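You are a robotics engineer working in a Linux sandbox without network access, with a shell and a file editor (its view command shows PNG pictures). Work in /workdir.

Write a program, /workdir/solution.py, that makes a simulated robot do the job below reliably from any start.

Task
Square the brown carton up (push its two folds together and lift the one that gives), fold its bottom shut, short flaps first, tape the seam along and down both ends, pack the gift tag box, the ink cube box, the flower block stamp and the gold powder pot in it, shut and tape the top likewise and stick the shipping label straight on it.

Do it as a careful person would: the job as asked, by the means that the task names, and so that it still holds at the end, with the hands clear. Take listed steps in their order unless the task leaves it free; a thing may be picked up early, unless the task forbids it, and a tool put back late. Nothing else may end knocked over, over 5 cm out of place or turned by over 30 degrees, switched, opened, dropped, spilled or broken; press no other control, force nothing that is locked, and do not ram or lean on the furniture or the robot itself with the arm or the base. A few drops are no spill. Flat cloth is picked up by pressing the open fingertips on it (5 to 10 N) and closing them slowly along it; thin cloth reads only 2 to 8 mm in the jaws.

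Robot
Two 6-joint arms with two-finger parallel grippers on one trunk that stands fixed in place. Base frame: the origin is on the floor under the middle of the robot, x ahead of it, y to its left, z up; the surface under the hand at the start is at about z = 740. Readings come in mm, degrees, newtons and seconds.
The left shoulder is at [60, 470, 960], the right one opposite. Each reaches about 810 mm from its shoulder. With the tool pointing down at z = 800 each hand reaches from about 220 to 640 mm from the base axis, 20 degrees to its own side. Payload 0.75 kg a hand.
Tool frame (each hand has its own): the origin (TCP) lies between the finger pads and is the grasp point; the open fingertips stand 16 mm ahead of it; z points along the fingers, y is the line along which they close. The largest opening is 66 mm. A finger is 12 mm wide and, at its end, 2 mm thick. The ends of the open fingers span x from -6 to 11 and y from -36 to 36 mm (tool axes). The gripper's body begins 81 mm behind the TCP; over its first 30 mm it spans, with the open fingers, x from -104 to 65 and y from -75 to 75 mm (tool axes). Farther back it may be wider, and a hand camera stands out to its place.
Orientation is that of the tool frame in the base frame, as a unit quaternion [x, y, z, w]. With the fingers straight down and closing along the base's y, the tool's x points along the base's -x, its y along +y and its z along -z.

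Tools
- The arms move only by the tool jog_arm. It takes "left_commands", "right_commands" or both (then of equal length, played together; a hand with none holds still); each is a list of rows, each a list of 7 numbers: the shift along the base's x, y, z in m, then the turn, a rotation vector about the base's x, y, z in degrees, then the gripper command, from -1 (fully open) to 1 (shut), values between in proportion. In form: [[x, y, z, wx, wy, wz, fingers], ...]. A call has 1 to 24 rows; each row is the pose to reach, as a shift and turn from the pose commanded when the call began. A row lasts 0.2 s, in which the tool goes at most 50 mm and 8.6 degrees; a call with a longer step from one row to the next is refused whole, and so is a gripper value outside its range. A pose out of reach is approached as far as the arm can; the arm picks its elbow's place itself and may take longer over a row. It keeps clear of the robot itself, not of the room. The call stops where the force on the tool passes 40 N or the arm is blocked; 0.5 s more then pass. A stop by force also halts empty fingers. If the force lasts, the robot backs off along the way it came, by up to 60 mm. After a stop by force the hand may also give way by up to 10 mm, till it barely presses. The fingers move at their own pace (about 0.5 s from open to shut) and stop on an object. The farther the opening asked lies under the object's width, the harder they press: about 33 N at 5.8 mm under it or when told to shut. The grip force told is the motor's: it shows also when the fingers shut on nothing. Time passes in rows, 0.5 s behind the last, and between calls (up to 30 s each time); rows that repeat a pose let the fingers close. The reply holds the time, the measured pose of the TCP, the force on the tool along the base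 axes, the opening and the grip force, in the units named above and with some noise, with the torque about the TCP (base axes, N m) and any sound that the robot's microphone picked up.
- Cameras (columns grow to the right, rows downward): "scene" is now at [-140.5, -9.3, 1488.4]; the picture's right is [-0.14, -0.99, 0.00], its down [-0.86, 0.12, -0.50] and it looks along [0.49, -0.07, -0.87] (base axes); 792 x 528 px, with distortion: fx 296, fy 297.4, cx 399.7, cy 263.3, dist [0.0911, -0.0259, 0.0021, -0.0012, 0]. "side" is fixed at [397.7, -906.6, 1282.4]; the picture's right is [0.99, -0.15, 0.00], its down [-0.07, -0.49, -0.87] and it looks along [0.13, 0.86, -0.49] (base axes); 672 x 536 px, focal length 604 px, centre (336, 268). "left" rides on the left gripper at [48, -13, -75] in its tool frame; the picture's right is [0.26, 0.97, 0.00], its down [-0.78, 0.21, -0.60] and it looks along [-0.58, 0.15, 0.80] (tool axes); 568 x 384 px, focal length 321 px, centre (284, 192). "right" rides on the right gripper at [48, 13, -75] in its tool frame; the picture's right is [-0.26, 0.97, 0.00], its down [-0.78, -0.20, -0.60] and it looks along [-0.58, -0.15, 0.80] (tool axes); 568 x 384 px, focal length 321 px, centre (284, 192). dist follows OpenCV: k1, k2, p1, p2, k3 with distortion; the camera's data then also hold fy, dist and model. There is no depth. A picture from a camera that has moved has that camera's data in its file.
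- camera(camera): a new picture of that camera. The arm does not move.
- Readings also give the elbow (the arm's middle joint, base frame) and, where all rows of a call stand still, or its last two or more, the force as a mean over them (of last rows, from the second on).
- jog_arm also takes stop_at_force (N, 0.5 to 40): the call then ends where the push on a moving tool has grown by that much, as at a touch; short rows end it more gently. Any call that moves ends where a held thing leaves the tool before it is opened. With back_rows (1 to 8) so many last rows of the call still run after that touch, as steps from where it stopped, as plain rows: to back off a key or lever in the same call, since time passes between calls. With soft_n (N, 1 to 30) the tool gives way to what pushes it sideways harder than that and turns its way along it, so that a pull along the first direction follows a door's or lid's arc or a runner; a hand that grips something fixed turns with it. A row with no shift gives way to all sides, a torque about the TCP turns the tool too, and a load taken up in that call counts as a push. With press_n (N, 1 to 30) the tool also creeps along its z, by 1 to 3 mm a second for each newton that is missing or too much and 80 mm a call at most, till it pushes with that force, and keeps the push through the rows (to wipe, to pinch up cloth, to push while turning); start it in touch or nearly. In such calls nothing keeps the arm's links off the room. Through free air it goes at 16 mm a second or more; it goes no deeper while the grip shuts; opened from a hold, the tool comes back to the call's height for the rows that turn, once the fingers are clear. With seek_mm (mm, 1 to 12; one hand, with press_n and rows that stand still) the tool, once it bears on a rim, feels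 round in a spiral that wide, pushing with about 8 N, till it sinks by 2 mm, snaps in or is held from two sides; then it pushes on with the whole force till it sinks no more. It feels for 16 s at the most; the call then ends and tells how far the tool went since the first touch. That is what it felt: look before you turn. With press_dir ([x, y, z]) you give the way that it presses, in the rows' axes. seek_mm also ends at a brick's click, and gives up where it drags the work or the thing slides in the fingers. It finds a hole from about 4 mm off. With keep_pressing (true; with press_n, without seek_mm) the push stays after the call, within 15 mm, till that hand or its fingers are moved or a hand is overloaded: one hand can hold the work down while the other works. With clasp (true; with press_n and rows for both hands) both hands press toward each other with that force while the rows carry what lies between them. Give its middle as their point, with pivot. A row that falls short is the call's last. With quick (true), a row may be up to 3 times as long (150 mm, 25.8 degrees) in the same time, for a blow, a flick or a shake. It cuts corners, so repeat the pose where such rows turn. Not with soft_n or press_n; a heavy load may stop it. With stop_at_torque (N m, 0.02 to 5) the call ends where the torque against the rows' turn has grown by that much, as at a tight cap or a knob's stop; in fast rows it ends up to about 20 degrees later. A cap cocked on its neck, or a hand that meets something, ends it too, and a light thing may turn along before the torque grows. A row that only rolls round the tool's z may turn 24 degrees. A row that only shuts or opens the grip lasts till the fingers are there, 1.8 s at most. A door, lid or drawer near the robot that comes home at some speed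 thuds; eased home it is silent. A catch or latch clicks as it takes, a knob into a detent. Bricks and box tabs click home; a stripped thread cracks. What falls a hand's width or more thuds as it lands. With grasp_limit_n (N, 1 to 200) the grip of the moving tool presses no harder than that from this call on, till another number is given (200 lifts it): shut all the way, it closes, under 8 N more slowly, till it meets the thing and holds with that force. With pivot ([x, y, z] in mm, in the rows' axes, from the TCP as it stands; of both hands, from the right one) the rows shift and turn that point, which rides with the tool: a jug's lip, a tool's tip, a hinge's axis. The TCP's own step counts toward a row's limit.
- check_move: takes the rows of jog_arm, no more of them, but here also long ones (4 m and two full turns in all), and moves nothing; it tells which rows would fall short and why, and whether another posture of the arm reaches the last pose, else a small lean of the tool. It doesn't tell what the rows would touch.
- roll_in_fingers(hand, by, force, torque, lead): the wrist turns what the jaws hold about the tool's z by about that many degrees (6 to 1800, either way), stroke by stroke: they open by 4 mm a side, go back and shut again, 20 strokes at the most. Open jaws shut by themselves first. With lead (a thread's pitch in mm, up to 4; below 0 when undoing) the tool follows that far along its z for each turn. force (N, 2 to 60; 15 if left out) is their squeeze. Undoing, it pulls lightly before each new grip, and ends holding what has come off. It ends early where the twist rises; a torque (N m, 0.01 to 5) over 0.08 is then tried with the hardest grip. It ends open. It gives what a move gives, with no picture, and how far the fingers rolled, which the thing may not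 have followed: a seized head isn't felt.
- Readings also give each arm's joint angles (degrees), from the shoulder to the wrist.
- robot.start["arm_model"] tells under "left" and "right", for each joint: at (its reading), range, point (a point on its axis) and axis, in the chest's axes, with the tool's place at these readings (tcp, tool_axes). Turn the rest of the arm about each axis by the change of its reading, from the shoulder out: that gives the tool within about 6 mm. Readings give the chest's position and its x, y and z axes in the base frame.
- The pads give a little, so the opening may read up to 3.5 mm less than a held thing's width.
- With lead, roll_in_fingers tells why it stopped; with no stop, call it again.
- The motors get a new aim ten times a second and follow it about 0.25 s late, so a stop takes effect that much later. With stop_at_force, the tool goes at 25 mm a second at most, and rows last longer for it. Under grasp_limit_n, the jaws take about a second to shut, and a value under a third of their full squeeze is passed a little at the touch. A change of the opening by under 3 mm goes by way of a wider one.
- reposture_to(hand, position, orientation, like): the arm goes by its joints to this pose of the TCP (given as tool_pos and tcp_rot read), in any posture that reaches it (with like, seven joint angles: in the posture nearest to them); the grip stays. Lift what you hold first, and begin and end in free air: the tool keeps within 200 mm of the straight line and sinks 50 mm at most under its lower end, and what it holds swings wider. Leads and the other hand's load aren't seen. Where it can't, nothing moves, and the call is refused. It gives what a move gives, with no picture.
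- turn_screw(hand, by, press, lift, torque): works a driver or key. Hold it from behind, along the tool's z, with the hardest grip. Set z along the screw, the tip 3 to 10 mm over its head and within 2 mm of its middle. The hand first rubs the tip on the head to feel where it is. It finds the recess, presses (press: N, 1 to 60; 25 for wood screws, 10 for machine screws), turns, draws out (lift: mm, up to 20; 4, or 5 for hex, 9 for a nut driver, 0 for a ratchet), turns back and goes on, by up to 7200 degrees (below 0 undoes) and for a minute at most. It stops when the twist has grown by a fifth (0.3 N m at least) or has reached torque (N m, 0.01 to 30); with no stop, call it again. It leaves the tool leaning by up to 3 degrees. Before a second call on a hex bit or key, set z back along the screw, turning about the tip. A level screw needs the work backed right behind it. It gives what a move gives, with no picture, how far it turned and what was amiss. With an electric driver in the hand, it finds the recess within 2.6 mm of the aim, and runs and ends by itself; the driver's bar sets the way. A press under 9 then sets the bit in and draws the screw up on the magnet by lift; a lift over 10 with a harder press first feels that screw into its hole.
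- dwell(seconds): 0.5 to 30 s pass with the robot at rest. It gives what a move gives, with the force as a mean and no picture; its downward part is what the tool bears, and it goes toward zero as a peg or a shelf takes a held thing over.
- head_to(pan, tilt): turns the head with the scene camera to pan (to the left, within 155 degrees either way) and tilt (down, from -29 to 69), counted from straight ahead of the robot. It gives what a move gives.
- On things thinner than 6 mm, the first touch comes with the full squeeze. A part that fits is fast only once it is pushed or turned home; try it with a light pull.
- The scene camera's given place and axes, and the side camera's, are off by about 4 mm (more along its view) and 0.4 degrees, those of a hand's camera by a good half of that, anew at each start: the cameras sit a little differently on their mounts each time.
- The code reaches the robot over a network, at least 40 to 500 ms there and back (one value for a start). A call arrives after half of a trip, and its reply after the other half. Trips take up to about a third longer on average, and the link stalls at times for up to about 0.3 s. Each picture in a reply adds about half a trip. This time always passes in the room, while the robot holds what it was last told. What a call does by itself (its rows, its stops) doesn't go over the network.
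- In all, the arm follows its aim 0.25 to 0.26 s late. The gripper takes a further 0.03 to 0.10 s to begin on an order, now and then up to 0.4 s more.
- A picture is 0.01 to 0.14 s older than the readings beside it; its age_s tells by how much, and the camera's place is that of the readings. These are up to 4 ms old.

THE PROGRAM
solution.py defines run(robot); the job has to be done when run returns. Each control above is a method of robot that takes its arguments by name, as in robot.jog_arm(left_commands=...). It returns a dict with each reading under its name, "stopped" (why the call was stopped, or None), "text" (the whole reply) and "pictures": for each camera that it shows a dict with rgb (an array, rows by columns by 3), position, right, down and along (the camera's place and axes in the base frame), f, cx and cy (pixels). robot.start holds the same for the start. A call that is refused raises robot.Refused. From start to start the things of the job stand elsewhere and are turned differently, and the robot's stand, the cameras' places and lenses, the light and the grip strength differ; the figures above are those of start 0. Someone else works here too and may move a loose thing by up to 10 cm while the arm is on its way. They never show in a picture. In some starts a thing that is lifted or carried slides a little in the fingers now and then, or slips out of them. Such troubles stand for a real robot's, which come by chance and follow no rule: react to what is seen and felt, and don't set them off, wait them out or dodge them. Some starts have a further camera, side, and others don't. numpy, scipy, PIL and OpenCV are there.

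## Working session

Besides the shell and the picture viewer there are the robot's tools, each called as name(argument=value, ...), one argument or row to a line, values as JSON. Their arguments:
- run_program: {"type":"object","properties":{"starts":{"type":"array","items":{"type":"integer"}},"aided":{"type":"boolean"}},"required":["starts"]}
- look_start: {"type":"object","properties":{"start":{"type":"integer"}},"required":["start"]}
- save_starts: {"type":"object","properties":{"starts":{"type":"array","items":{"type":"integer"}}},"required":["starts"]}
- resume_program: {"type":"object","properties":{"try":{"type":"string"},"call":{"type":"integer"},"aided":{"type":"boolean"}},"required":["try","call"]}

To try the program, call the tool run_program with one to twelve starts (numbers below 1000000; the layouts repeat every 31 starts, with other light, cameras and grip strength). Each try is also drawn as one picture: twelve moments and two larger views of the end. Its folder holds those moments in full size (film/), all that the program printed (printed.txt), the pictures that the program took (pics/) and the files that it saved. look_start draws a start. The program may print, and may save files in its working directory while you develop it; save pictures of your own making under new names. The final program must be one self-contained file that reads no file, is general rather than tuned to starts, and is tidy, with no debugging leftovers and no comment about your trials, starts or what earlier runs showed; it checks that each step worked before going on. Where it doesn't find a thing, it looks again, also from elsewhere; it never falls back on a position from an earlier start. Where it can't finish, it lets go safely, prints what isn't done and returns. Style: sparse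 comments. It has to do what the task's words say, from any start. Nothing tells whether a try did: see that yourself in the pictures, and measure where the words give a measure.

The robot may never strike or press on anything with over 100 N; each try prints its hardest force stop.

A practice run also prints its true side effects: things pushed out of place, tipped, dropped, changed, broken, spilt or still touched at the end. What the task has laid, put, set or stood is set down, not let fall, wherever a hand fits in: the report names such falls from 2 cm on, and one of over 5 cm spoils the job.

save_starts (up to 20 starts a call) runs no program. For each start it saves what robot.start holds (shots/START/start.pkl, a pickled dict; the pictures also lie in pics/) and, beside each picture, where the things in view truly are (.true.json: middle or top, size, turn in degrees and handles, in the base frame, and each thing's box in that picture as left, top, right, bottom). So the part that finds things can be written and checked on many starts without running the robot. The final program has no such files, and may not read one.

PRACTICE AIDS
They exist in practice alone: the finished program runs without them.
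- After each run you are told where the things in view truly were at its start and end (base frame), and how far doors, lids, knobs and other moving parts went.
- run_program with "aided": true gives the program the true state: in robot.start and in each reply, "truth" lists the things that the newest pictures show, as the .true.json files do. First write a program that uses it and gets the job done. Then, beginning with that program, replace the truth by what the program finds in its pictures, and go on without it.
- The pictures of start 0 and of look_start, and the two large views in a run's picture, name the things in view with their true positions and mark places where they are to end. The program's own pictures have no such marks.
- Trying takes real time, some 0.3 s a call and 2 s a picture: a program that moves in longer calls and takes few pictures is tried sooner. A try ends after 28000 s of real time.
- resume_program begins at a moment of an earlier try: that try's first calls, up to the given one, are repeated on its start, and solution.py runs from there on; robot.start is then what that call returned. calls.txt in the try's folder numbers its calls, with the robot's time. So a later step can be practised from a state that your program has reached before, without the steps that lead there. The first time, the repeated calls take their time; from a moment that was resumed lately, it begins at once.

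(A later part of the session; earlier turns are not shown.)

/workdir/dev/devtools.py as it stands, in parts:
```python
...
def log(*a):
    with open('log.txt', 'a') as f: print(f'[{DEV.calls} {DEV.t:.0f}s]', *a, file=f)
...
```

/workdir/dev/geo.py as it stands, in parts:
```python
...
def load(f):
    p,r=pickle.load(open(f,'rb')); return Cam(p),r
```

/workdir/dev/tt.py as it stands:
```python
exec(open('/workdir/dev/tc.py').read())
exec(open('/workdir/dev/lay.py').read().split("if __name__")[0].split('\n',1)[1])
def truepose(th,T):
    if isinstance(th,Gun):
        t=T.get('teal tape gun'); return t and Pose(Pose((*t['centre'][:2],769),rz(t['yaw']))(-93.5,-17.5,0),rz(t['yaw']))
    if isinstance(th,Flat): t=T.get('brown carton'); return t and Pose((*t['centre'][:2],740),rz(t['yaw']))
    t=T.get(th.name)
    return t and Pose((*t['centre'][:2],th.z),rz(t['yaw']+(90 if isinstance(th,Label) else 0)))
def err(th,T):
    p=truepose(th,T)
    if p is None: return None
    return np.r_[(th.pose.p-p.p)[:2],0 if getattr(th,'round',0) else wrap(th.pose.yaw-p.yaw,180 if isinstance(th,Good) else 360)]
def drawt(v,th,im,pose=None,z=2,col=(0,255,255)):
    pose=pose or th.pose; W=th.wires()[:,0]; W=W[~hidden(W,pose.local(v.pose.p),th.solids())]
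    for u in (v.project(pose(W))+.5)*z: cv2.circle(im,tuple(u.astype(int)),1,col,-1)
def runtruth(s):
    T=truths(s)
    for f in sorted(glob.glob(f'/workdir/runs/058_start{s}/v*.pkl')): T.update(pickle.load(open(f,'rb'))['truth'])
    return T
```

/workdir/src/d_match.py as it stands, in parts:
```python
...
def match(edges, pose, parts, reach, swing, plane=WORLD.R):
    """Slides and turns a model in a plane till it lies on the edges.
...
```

```bash
cd /workdir; echo 33; sed -n '/DONE 7/,$p' runs/070_start33/log.txt | cut -c1-210 | head -70
```

```text
33
[225 574s] DONE 7 spread the flaps real 893
[226 574s] pack_goods:2351 gift tag box True [548.9 415.6] 13 d0 true ([548.0, 411.0, 763.0], -167.0)
[226 574s] pack_goods:2351 ink cube box True [531.9 484.1] 14 d0 true ([532.0, 479.0, 761.0], -167.0)
[226 574s] pack_goods:2351 flower block stamp True [565.4 342.7] 13 d0 true ([565.0, 339.0, 761.0], -167.0)
[226 574s] pack_goods:2351 gold powder pot True [582.9 272.6] -6 d0 true ([582.0, 269.0, 768.0], -167.0)
[232 586s] <genexpr>:1488 gift tag box True [549.4 415.1] 13 d1 true ([548.0, 411.0, 763.0], -167.0)
[237 596s]   text: stopped in row 6 (left hand): the held thing left the tool; the commanded pose is now the measured one
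[237 596s] FAILED pack the goods a move was stopped: stopped in row 6 (left hand): the held thing left the tool; the commanded pose is now the measured one ['pack_goods:2355', 'take_good:2299', 'go:392', 'move:
[239 596s] box [449.  23.] y-111 s0 [-51, -54, -51, -45] err [ 3.4  2.2 -0.2] [-0. -0.  0.] true [-52, '?', -51, '?'] th90
[246 610s] recover:2495 q0.68 n302 d1 box [450.  22.] y-110 s0 [-51, -54, -54, -45]
[247 610s] <genexpr>:1460 gift tag box True [568.3 420.2] 17 d19 true ([563.0, 414.0, 763.0], -164.0)
[248 610s] pack_goods:2351 gift tag box True [568.3 420.2] 17 d0 true ([563.0, 414.0, 763.0], -164.0)
[248 610s] pack_goods:2351 ink cube box True [531.9 484.1] 14 d0 true ([532.0, 479.0, 761.0], -167.0)
[248 610s] pack_goods:2351 flower block stamp True [565.4 342.7] 13 d0 true ([565.0, 339.0, 761.0], -167.0)
[248 610s] pack_goods:2351 gold powder pot True [583.3 272.6] 2 d0 true ([582.0, 269.0, 768.0], -167.0)
[253 621s] <genexpr>:1488 gift tag box True [566.8 418.7] 16 d2 true ([563.0, 414.0, 763.0], -164.0)
[261 640s] stow:2322 q0.69 n264 d0 box [450.  22.] y-110 s0 [-51, -54, -54, -45] err [ 3.9  1.9 -0.3] [-0.  0.  0.] true [-52, '?', -51, -48] th90
[268 653s] pack_goods:2351 ink cube box True [532.8 485.1] 16 d1 true ([532.0, 479.0, 761.0], -167.0)
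[268 653s] pack_goods:2351 flower block stamp True [565.4 342.7] 13 d0 true ([565.0, 339.0, 761.0], -167.0)
[268 653s] pack_goods:2351 gold powder pot True [583.3 272.6] 2 d0 true ([582.0, 269.0, 768.0], -167.0)
[273 661s] <genexpr>:1488 ink cube box True [533.3 483. ] 12 d2 true ([532.0, 479.0, 761.0], -167.0)
[282 683s] stow:2322 q0.62 n260 d9 box [459.  21.] y-109 s0 [-51, -54, -54, -45] err [ 4.5  1.8 -0.5] [-0.  0.  1.] true ['?', -53, -51, -48] th90
[289 695s] pack_goods:2351 flower block stamp True [565.4 342.7] 13 d0 true ([565.0, 339.0, 761.0], -167.0)
[289 695s] pack_goods:2351 gold powder pot True [583.3 272.6] 2 d0 true ([582.0, 269.0, 768.0], -167.0)
[289 695s] choose to grip the flower block stamp 0.7
[294 704s] <genexpr>:1488 flower block stamp True [565.4 342.7] 13 d0 true ([565.0, 339.0, 761.0], -167.0)
[303 724s] stow:2322 q0.67 n249 d2 box [457.  22.] y-110 s0 [-51, -54, -54, -45] err [ 4.1  3.  -0.3] [ 0. -0.  0.] true ['?', -53, -51, -48] th90
[310 737s] pack_goods:2351 gold powder pot True [569.5 267.6] 0 d15 true ([582.0, 269.0, 768.0], -167.0)
[315 745s] <genexpr>:1488 gold powder pot True [582.9 272.1] 0 d14 true ([582.0, 269.0, 768.0], -167.0)
[319 748s] <genexpr>:1488 gold powder pot True [582.5 272.1] 8 d0 true ([582.0, 269.0, 768.0], -167.0)
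[333 772s] FAILED pack the goods there is no room to grip the gold powder pot ['pack_goods:2355', 'take_good:2289', 'close_in:1484', 'plan:2285', 'choose:2689', 'choose:970', 'require:26'] le[ 1.9 -0.9  2.8] F[
[335 772s] box [457.  22.] y-110 s0 [-51, -54, -54, -45] err [ 3.8  2.4 -0.3] [ 0. -0.  0.] true [-52, '?', -51, -48] th90
[342 786s] recover:2495 q0.66 n302 d0 box [457.  22.] y-110 s0 [-51, -54, -51, -42]
[343 786s] pack_goods:2351 gold powder pot True [419.5 280. ] 4 d0 true ([418.0, 277.0, 760.0], 176.0)
[348 796s] <genexpr>:1488 gold powder pot True [419.  279.5] -4 d1 true ([418.0, 277.0, 760.0], 176.0)
[361 816s] FAILED pack the goods there is no room to grip the gold powder pot ['pack_goods:2355', 'take_good:2289', 'close_in:1484', 'plan:2285', 'choose:2689', 'choose:970', 'require:26'] le[ 2.7 -0.2  1.4] F[
[363 816s] box [457.  22.] y-110 s0 [-51, -54, -51, -42] err [ 3.5  2.4 -0.3] [ 0. -0.  0.] true [-52, '?', -51, -48] th90
[370 831s] recover:2495 q0.66 n302 d1 box [456.  22.] y-110 s0 [-48, -54, -51, -42]
[371 831s] pack_goods:2351 gold powder pot True [418.5 280. ] -32 d2 true ([418.0, 277.0, 760.0], -179.0)
[376 840s] <genexpr>:1488 gold powder pot True [418.5 279.5] -4 d1 true ([418.0, 277.0, 760.0], -179.0)
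[380 844s] <genexpr>:1488 gold powder pot True [418.9 280.5] -4 d1 true ([418.0, 277.0, 760.0], -179.0)
[394 865s] choose to grip the gold powder pot 0.2
[399 869s] <genexpr>:1488 gold powder pot True [418.5 280. ] -6 d1 true ([418.0, 278.0, 760.0], 179.0)
[399 869s] choose to grip the gold powder pot 0.2
[404 874s] <genexpr>:1488 gold powder pot True [418.6 280. ] -6 d0 true ([418.0, 278.0, 760.0], 179.0)
[410 891s]   text: left hand out of reach, approached as far as the arm can: row 10 (row 10: the arm is stretched; short by 21.0 mm and 4.0 degrees)
[411 891s] stow:2322 q0.71 n302 d0 box [456.  22.] y-110 s0 [-48, -54, -51, -42]
[412 893s]   text: left hand out of reach, approached as far as the arm can: row 3 (row 3: joint 3 at its end (1 is at the shoulder); short by 4.0 mm and 0.0 degrees)
[415 897s] FAILED pack the goods the gold powder pot did not reach the carton's floor ['pack_goods:2356', 'stow:2327', 'require:26'] le[ 78.7 105.7 487.4] F[12 -7 11] re[-4.4 -0.3  1.4] F[ 2 -1  0]
[417 897s] box [456.  22.] y-110 s0 [-48, -54, -51, -42]
[417 897s] GAVE UP pack the goods
[441 941s] box [456.  22.] y-110 s0 [-48, -54, -51, -42]
```

```bash
cd /workdir; echo 35; sed -n '/DONE 2/,$p' runs/070_start35/log.txt | cut -c1-230 | head -40; echo 58;  sed -n '/DONE 8/,$p' runs/070_start58/log.txt | cut -c1-230 | head -30
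```

```text
35
[94 211s] DONE 2 stand it up real 320
[97 221s] fold_short_flaps:1847 q0.76 n230 d1 box [443.  64.] y-91 s0 [-3, 3, 0, -3] err [-3.8  0.3 -0.2] [ 0. -0. -0.] true [0, 1, 0, 0] th88
[105 252s] fold_short_flaps:1863 q0.76 n207 d3 box [446.  63.] y-91 s0 [69, 93, 0, -6] err [-4.   0.4 -0.2] [ 0. -0. -0.] true [71, 100, 0, -1] th89
[110 259s] fold_short_flaps:1868 q0.71 n182 d0 box [446.  63.] y-90 s0 [85, 93, 0, -6] err [-4.   0.4 -0.2] [ 0. -0.  0.] true [77, 101, 0, -1] th89
[119 277s] pinch_flap:1799 q0.69 n191 d1 box [446.  62.] y-90 s0 [90, 93, 0, -6] err [-3.2  0.9 -0.2] [ 0. -0.  0.] true [104, 101, 0, -1] th88
[124 290s]   text: left hand out of reach, approached as far as the arm can: row 22 (row 22: the arm can't take that pose from this posture; short by 17.0 mm and 5.0 degrees)
[128 298s] pinch_flap:1799 q0.73 n213 d3 box [443.  63.] y-90 s0 [93, 93, -3, 70] err [-2.   1.8 -0.2] [0. 0. 1.] true [87, 88, 0, 69] th89
[137 322s] fold_long_flaps:1899 q0.65 n223 d1 box [443.  62.] y-89 s0 [90, 93, 33, 73] err [-1.3  1.1 -0.1] [0. 0. 1.] true [88, 88, 0, 70] th89
[143 331s] press_shut:1910 q0.46 n186 d5 box [442.  57.] y-93 s0 [90, 90, 90, 90] err [10.8 -4.   0.6] [ 0.  0. -2.] true [106, 88, 0, 57] th89
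[143 331s] DONE 3 fold the bottom real 499
[149 339s] <genexpr>:1488 tape gun True [ 448.3 -289.9] 1 d0 true ([450.0, -289.0, 769.0], 0.0)
[159 358s] drag_to_site:2016 q0.61 n260 d29 box [414.  62.] y-89 s0 [84, 84, 24, 39] err [-4.1 -0.4 -0.2] [-0.  0.  0.] true [85, 86, 0, 39] th89
[161 363s] pinch_flap:1799 q0.65 n258 d0 box [414.  62.] y-89 s0 [84, 84, 24, 39] err [-3.6 -0.5 -0.1] [-0. -0.  1.] true [85, 86, 0, 39] th89
[172 384s] lay_tape:2026 q0.63 n327 d68 box [384. -61.] y-32 s0 [84, 84, 9, 39] err [-5.7 -0.9 -0.1] [-0.  0.  0.] true [85, 86, 0, 38] th90
[178 397s] press_shut:1910 q0.51 n178 d18 box [372. -74.] y-32 s0 [90, 90, 90, 90] err [-2.9 -1.6 -0.1] [-0. -0. -0.] true [121, 85, 0, 42] th90
[179 397s] hold [ 0. -0. -0.] [ 0.   1.8 -0. ] tilt 91.4 92
[185 409s] hold [ 0. -0. -0.] [ 0.  -0.8  0. ] tilt 89.2 90
[190 419s] hold [ 0. -0. -0.] [-0.  -1.3  0. ] tilt 88.4 89
[194 429s] FAILED tape the bottom the tape did not take ['tape_seam:2083', 'lay_tape:2046'] le[ -1.8  32.  -29.3] F[-2  1 14] re[ 0.9 -1.  -1.5] F[-11  -5 -10]
[196 429s] box [372. -74.] y-32 s0 [90, 90, 90, 90] err [ 5.1 -0.5 -0.2] [-0. -0.  3.] true [122, 88, 0, 44] th87
[204 444s] recover:2495 q0.49 n279 d28 box [360. -49.] y-36 s0 [75, 90, 90, 36] err [-1.9 -1.8  0. ] [-0.  0.  1.] true [81, 88, 0, 35] th87
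[206 463s]   text: left hand out of reach, approached as far as the arm can: row 18 (row 18: the arm can't take that pose from this posture; short by 24.0 mm and 7.0 degrees)
[209 470s] pinch_flap:1799 q0.52 n272 d0 box [361. -49.] y-36 s0 [81, 90, 90, 36] err [-0.5 -1.2 -0. ] [ 0. -0.  1.] true [81, 88, 0, 35] th87
[219 487s] lay_tape:2026 q0.56 n384 d54 box [ 476. -132.] y-33 s0 [81, 87, 93, 33] err [-4.9 -0.7 -0. ] [ 0. -0.  1.] true [81, 88, 0, 35] th87
[227 500s] press_shut:1910 q0.43 n241 d41 box [492. -94.] y-21 s0 [90, 90, 90, 90] err [-6.4  0.  -0. ] [ 0. -0.  1.] true [92, 90, -12, 90] th87
[228 500s] hold [0. 0. 0.] [-0.  -1.8  0. ] tilt 87.9 89
[228 500s] FAILED tape the bottom the right arm does not reach [ 640. -151. 1104.] ['tape_seam:2083', 'lay_tape:2039', 'roll:2034', 'move:356', 'solve:274', 'require:26'] le[-4.2 -1.5 -6.9] F[ 1 -8 25] re[ 3.  -0.1 -2.1] F[ 4  1 -
[230 500s] box [492. -94.] y-21 s0 [90, 90, 90, 90] err [-6.2 -0.3 -0. ] [ 0. -0.  0.] true [92, 90, -12, 90] th87
[238 517s] recover:2495 q0.31 n297 d0 box [492. -94.] y-21 s0 [90, 90, 60, 60] err [ -86.6 -227.7    0. ] [  0.   0. -26.] true ['?', '?', -1, 31] th?
[238 517s] FAILED recover the carton is not as it should be ['recover:2495', 'track:2659', 'track:1524', 'require:26'] le[ -2.2  10.  -56.8] F[7 0 0] re[-0.5 -1.1  3.9] F[-2 -1 -4]
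[240 517s] box [492. -94.] y-21 s0 [90, 90, 60, 60] err [ -86.6 -227.7    0. ] [  0.   0. -26.] true ['?', '?', -1, 31] th?
[246 532s] recover:2495 q0.26 n241 d0 box [492. -94.] y-21 s0 [90, 90, 60, 60] err [ -86.6 -227.7    0. ] [  0.   0. -26.] true ['?', '?', -1, 31] th?
[246 532s] FAILED recover the carton is not as it should be ['recover:2495', 'track:2659', 'track:1524', 'require:26'] le[-3.3 -1.3  1.5] F[8 1 3] re[ 0.3 -0.2 -0.7] F[-3 -1 -6]
[248 532s] box [492. -94.] y-21 s0 [90, 90, 60, 60] err [ -86.6 -227.7    0. ] [  0.   0. -26.] true ['?', '?', -1, 31] th?
[248 532s] GAVE UP tape the bottom
[274 590s] box [492. -94.] y-21 s0 [90, 90, 60, 60]
58
[325 783s] DONE 8 pack the goods real 1128
[329 795s] fold_short_flaps:1847 q0.68 n302 d0 box [396.  60.] y-107 s0 [-54, -57, -51, -42] err [ 2.9 -0.9 -0.2] [ 0.  0. -0.] true [-52, -52, -49, '?'] th90
[336 824s] fold_short_flaps:1863 q0.56 n236 d2 box [395.  58.] y-107 s0 [66, 93, -51, -42] err [ 0.9 -1.9 -0.2] [ 0. -0. -1.] true [66, 98, -49, -47] th90
[341 832s] fold_short_flaps:1868 q0.53 n211 d1 box [395.  57.] y-108 s0 [85, 93, -51, -42] err [ 0.6 -2.9 -0.1] [ 0.  0. -2.] true [77, 100, -49, -47] th90
[348 844s] pinch_flap:1799 q0.56 n216 d4 box [392.  60.] y-108 s0 [93, 93, -48, -33] err [-1.8 -2.3 -0.3] [ 0. -0. -1.] true [91, 96, -49, -47] th90
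[357 868s] pinch_flap:1799 q0.51 n259 d12 box [391.  71.] y-100 s0 [87, 75, -51, 73] err [ 1.2 -2.1 -0.1] [ 0.  0. -1.] true [66, 71, -48, -44] th90
[360 879s]   text: stops so far: 1
[360 879s]   text: stopped in row 24 (left hand): the arm was blocked; the commanded pose is now the measured one
[360 879s] FAILED fold the top a move was stopped: stopped in row 24 (left hand): the arm was blocked; the commanded pose is now the measured one ['fold_flaps:1918', 'fold_long_flaps:1893', 'go:392', 'move:358', 'play:389'] le[0.5
[362 879s] box [391.  71.] y-100 s0 [87, 75, -51, 73] err [-32.   12.8  -1.7] [-0. -1.  5.] true [66, 71, 7, -44] th90
[363 881s]   text: stops so far: 1
[364 884s]   text: stops so far: 1
[365 886s]   text: stops so far: 1
[366 889s]   text: stops so far: 1
[367 894s]   text: left hand out of reach, approached as far as the arm can: row 21 (row 21: the arm can't take that pose from this posture; short by 16.0 mm and 5.0 degrees)
[367 894s]   text: stops so far: 1
[368 895s]   text: left hand out of reach, approached as far as the arm can: row 1 (row 1: the arm can't take that pose from this posture; short by 25.0 mm and 5.0 degrees)
[368 895s]   text: stops so far: 1
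[369 899s]   text: stops so far: 1
[370 903s]   text: stops so far: 1
[373 903s] recover:2495 q0.52 n239 d65 box [430.  19.] y-126 s0 [66, 66, -9, 79]
[374 922s]   text: left hand out of reach, approached as far as the arm can: row 9 (row 9: joint 2 at its end (1 is at the shoulder); short by 13.0 mm and 3.0 degrees)
[374 922s]   text: stops so far: 1
[375 923s]   text: left hand out of reach, approached as far as the arm can: row 1 (row 1: joint 2 at its end (1 is at the shoulder); short by 25.0 mm and 6.0 degrees)
[375 923s]   text: stops so far: 1
[376 925s]   text: stops so far: 1
[377 925s] pinch_flap:1799 q0.62 n224 d1 box [431.  19.] y-126 s0 [66, 69, -9, 79] err [-0.8 -2.7 -0.1] [-0.  0. -1.] true [66, 71, -9, -44] th90
[378 928s]   text: stops so far: 1
[379 930s]   text: stops so far: 1
[380 934s]   text: stops so far: 1
```

```bash
cd /workdir; cat > dev/d12.py <<'E'
import pickle,glob,re,numpy as np
np.set_printoptions(precision=0,suppress=True,linewidth=160)
for d in sorted(glob.glob('/workdir/runs/070*')):
    out=[]
    for l in open(d+'/log.txt'):
        m=re.match(r'\[(\d+) .*\] (fold_long_flaps|press_shut|fold_short_flaps:1863)',l)
        if m and m[2]!='press_shut':
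            f=[x for x in glob.glob(d+'/v*_scene.pkl') if int(m[1])-3<=int(x.split('/')[-1][1:4])<=int(m[1])]
            if f: a=pickle.load(open(sorted(f)[-1],'rb'))['arms']; out.append(f"{m[2][5:9]}:{a['right'][2]}")
    print(d[-7:],*out)
for n in (119,128,137,143):
    f=[x for x in sorted(glob.glob('/workdir/runs/070_start35/v*_scene.pkl')) if int(x.split('/')[-1][1:4])<=n][-1]; a=pickle.load(open(f,'rb'))['arms']; print(n,a['left'][0],a['left'][2],a['left'][3])
E
python3 dev/d12.py; sed -n '120,140p' runs/070_start35/calls.txt | xargs; python3 dev/fp.py 070_start35:128 070_start35:137 070_start58:348 070_start58:357; cat dev/fp.py
```

```text
start33 shor:0.0 long:2.6
start35 shor:0.0 long:2.3
start37 shor:0.0 long:2.4 shor:0.0 long:2.4
start41 shor:0.0 long:2.4 shor:0.0 long:2.3
start43 shor:0.0 long:2.5 shor:0.0 long:2.5
start44 shor:0.0 long:2.4 shor:0.0 long:2.4
start49 shor:0.0 long:2.4 shor:0.0 long:2.2
start50 shor:0.0 long:2.4 shor:0.0 long:2.2
start57 shor:0.0 long:2.7 shor:0.0 long:2.7
start58 shor:0.0 long:2.4 shor:0.0 shor:0.0
start69 shor:0.0 long:2.4 shor:0.0 long:2.4
start85 shor:0.0 long:2.4 shor:0.0 long:2.4
119 [446.  64. 904.] 65.8 [46. 47. 46.  0. 88. 46.]
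128 [382. 228. 953.] 40.0 [ 13.   4. 131. -94. -55.  47.]
137 [432. 152. 978.] 66.1 [  30.   10.  102. -142.  -44.  103.]
143 [465. 152. 921.] 66.1 [  29.   18.  103. -134.  -36.   89.]
120 279.7 s jog_arm 121 281.3 s jog_arm 122 283.9 s jog_arm 123 285.3 s jog_arm 124 290.4 s jog_arm 125 294.4 s jog_arm 126 296.6 s jog_arm 127 297.6 s jog_arm 128 297.7 s camera 129 300.2 s jog_arm 130 301.8 s jog_arm 131 305.8 s jog_arm 132 312.3 s dwell 133 314.5 s jog_arm 134 315.9 s jog_arm 135 317.7 s jog_arm 136 321.7 s jog_arm 137 321.8 s camera 138 323.4 s jog_arm 139 326.0 s jog_arm 140 327.6 s jog_arm
# fp.py run:call ... -> crops of scene and side pictures round the carton
import os,sys
exec(open('/workdir/dev/tt.py').read())
ims=[];labs=[]
for a in sys.argv[1:]:
    r,c=a.split(':'); D=glob.glob(f'/workdir/runs/{r}')[0]; c=int(c)
    f=[f for f in sorted(glob.glob(D+'/v*_scene.pkl')) if int(f[-13:-10])>=c][0]; v=loadv(f); T=v.truth
    P=np.mean([t.get('centre',t.get('top')) for n,t in T.items() if 'flap' in n or 'wall' in n or n=='brown carton'] or [(430,0,800)],0)
    im=cv2.resize(v.rgb[:,:,::-1],None,fx=2.5,fy=2.5,interpolation=cv2.INTER_CUBIC); ims.append(crop(v,im,P,170,2.5)); labs.append(r[-4:]+' '+f[-13:-10])
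    g=[f for f in sorted(glob.glob(D+'/v*_side.jpg')) if c<=int(f[-12:-9])<c+6]
    if g:
        im=cv2.imread(g[0]); s=Pose((397.7,-906.6,1282.4),np.array([[.99,-.15,0],[-.07,-.49,-.87],[.13,.86,-.49]]).T).local(P); u=(s[:2]/s[2]*604+(336,268)).astype(int)
        im=cv2.copyMakeBorder(im,140,140,140,140,0)[u[1]:u[1]+280,u[0]:u[0]+280]; ims.append(cv2.resize(im,(340,340),interpolation=cv2.INTER_CUBIC)); labs.append(g[0][-12:-9])
mont.mont(ims,'/workdir/v/a.png',4,labels=labs)
```

View /workdir/v/a.png

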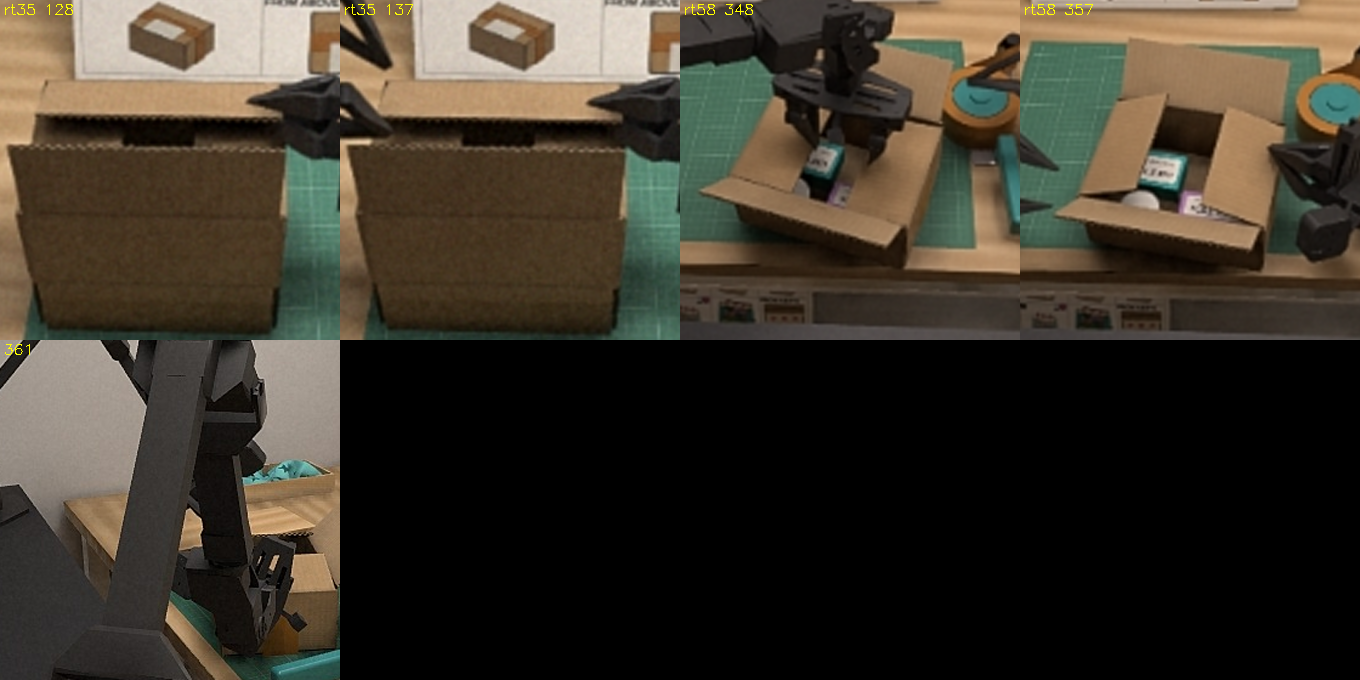

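```bash
cd /workdir; sed -n '409,413p' runs/070_start33/calls.txt | xargs; sed -n '465,469p' runs/070_start43/calls.txt | xargs;  sed -n '/DONE 10/,$p' runs/070_start43/log.txt | grep -v "stops so far" | cut -c1-200,330-520 | head -30; echo;  sed -n '/DONE 12/,$p' runs/070_start85/log.txt | grep -v "stops so far"| cut -c1-200 | head -12; python3 - <<'E'
import cv2,glob,numpy as np
ims=[]
for f in ['runs/070_start43/v*','runs/070_start85/v*']:
    fs=[x for x in sorted(glob.glob(f+'_scene.jpg')) if int(x.split('/')[-1][1:4])>(505 if '43' in f else 445)][:3]; print(fs)
    ims.append(np.hstack([cv2.imread(x)[150:500,300:792] for x in fs]))
cv2.imwrite('v/a.png',np.vstack(ims))
E
```

```text
409 887.8 s jog_arm 410 890.9 s jog_arm 411 891.2 s camera 412 893.1 s jog_arm 413 894.5 s jog_arm
465 1135.8 s jog_arm 466 1139.2 s jog_arm 467 1141.1 s jog_arm 468 1141.3 s camera 469 1141.5 s camera
[469 1141s] DONE 10 tape the top real 1798
[473 1153s] clear_gun_place:2106 q0.47 n105 d16 box [471. -15.] y-43 s0 [90, 90, 90, 90] err [ 1.9 -4.1 -0.1] [ 0. -0.  0.] true [90, 90, 90, 90] th90
[475 1159s]   text: right hand out of reach, approached as far as the arm can: row 5 (row 5: joint 5 at its end (1 is at the shoulder); short by 9.0 mm and 4.0 degrees)
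[475 1159s] REFUSED reposture_to it found no way there; nothing moved
[475 1159s] FAILED put the gun back it found no way there; nothing moved ['return_gun:2118', 'put_down:1503', 'travel:922', 'swing:419', '_gcall:2698', '_dcall:2556', 'call:319', 'call:67', '_answer:5
[477 1159s] box [471. -15.] y-43 s0 [90, 90, 90, 90] err [ 1.9 -4.1 -0.1] [ 0. -0.  0.] true [90, 90, 90, 90] th90
[479 1165s]   text: the left forearm leant on something, up to 6 N
[480 1174s]   text: the left forearm leant on something, up to 4 N
[482 1175s] recover:2495 q0.44 n142 d1 box [471. -15.] y-43 s0 [90, 90, 90, 90] err [ 2.6 -5.  -0.1] [-0.  0. -0.] true [90, '?', 90, '?'] th90
[483 1182s]   text: right hand out of reach, approached as far as the arm can: row 23 (row 23: the arm can't take that pose from this posture; short by 18.0 mm and 5.0 degrees)
[485 1183s]   text: right hand out of reach, approached as far as the arm can: row 1 (row 1: the arm can't take that pose from this posture; short by 29.0 mm and 5.0 degrees)
[492 1195s] DONE 11 put the gun back real 1908
[492 1195s] choose to take the label 0.2
[497 1215s] carry:2161 q0.46 n142 d0 box [471. -15.] y-43 s0 [90, 90, 90, 90] err [ 1.9 -4.6 -0.1] [ 0. -0. -0.] true [91, 92, 90, 90] th90
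[505 1227s] shift:2180 q0.48 n165 d6 box [365. -33.] y-80 s0 [90, 90, 90, 90] err [ 0.7 -3.  -0.1] [ 0. -0. -1.] true [90, 90, 90, 90] th90
[505 1227s] DONE 12 bring the carton to the label real 1963
[505 1227s] choose to take the label 0.2
[511 1241s] <genexpr>:1488 shipping label True [ 362.  -407.4] 2 d0 true ([361.0, -403.0, 815.0], -87.0)
[522 1269s] DONE 13 peel the label off real 2040
[525 1275s] stick_label:2429 q0.47 n147 d5 box [366. -38.] y-79 s0 [90, 90, 90, 90] err [ 1.8 -8.3 -0. ] [ 0. -0.  0.] true ['?', 90, 90, 90] th90
[532 1288s]   text: stopped in row 3 (left hand): the force on the tool passed its limit at 42 N (the readings are from after the stop); the commanded pose is now the measured one
[532 1288s] FAILED stick it on a move was stopped: stopped in row 3 (left hand): the force on the tool passed its limit at 42 N (the readings are from after the stop); the commanded pose is now the me -0.2] F[-4 -4  3]
[534 1288s] box [366. -38.] y-79 s0 [90, 90, 90, 90] err [ 1.5 -8.8 -0.2] [-0.  0.  0.] true [90, 90, 90, 90] th90
[541 1307s] recover:2495 q0.47 n170 d7 box [365. -32.] y-79 s0 [90, 90, 90, 90]
[543 1312s] stick_label:2429 q0.47 n155 d1 box [366. -33.] y-80 s0 [90, 90, 90, 90] err [ 1.  -3.  -0.2] [-0.  0. -1.] true [89, 89, 90, 90] th90
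[546 1316s]   text: stopped in row 3 (left hand): the force on the tool passed its limit at 40 N (the readings are from after the stop); the commanded pose is now the measured one
[546 1316s] FAILED stick it on a move was stopped: stopped in row 3 (left hand): the force on the tool passed its limit at 40 N (the readings are from after the stop); the commanded pose is now the me  0.1] F[0 0 1]
[548 1316s] box [366. -33.] y-80 s0 [90, 90, 90, 90] err [ 1.  -2.6  0. ] [ 0. -0. -1.] true [90, 90, 90, 90] th90
[555 1331s] recover:2495 q0.42 n181 d1 box [365. -32.] y-80 s0 [90, 90, 90, 90]
[557 1336s] stick_label:2429 q0.44 n155 d2 box [366. -33.] y-80 s0 [90, 90, 90, 90] err [ 1.5 -3.1  0. ] [ 0. -0. -0.] true [90, 90, 90, 90] th90

[447 1038s] DONE 12 bring the carton to the label real 1607
[447 1038s] choose to take the label 0.7
[449 1046s]   text: right hand out of reach, approached as far as the arm can: row 6 (row 6: the arm would meet the robot's body; short by 16.0 mm and 5.0 degrees)
[450 1047s]   text: right hand out of reach, approached as far as the arm can: row 1 (row 1: the arm would meet the robot's body; short by 13.0 mm and 4.0 degrees)
[451 1048s]   text: right hand out of reach, approached as far as the arm can: row 1 (row 1: the arm would meet the robot's body; short by 5.0 mm and 1.0 degrees)
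[453 1048s] <genexpr>:1488 shipping label True [ 367.9 -342.5] -174 d2 true ([363.0, -341.0, 815.0], -83.0)
[459 1061s] <genexpr>:1488 shipping label True [ 366.3 -342.5] -174 d2 true ([363.0, -341.0, 815.0], -83.0)
[470 1088s] FAILED peel the label off the label stayed on its feeder ['peel_label:2414'] le[ 0.1  1.9 -4.1] F[-1  0  1] re[2.  0.9 0.3] F[-4 -7  1]
[472 1088s] box [407.  23.] y-80 s0 [90, 90, 90, 90] err [ 1.3 -5.6  0. ] [ 0. -0. -0.] true [89, 89, 90, 90] th89
[482 1108s] recover:2495 q0.44 n157 d8 box [406.  31.] y-78 s0 [90, 90, 90, 90]
[487 1116s] <genexpr>:1488 shipping label True [ 365.4 -342.5] -172 d1 true ([363.0, -341.0, 815.0], -83.0)
[489 1120s]   text: stopped in row 2 (right hand): the force on the tool passed its limit at 40 N (the readings are from after the stop); the commanded pose is now the measured one
['runs/070_start43/v511_scene.jpg', 'runs/070_start43/v522_scene.jpg', 'runs/070_start43/v525_scene.jpg']
['runs/070_start85/v447_scene.jpg', 'runs/070_start85/v453_scene.jpg', 'runs/070_start85/v459_scene.jpg']
```

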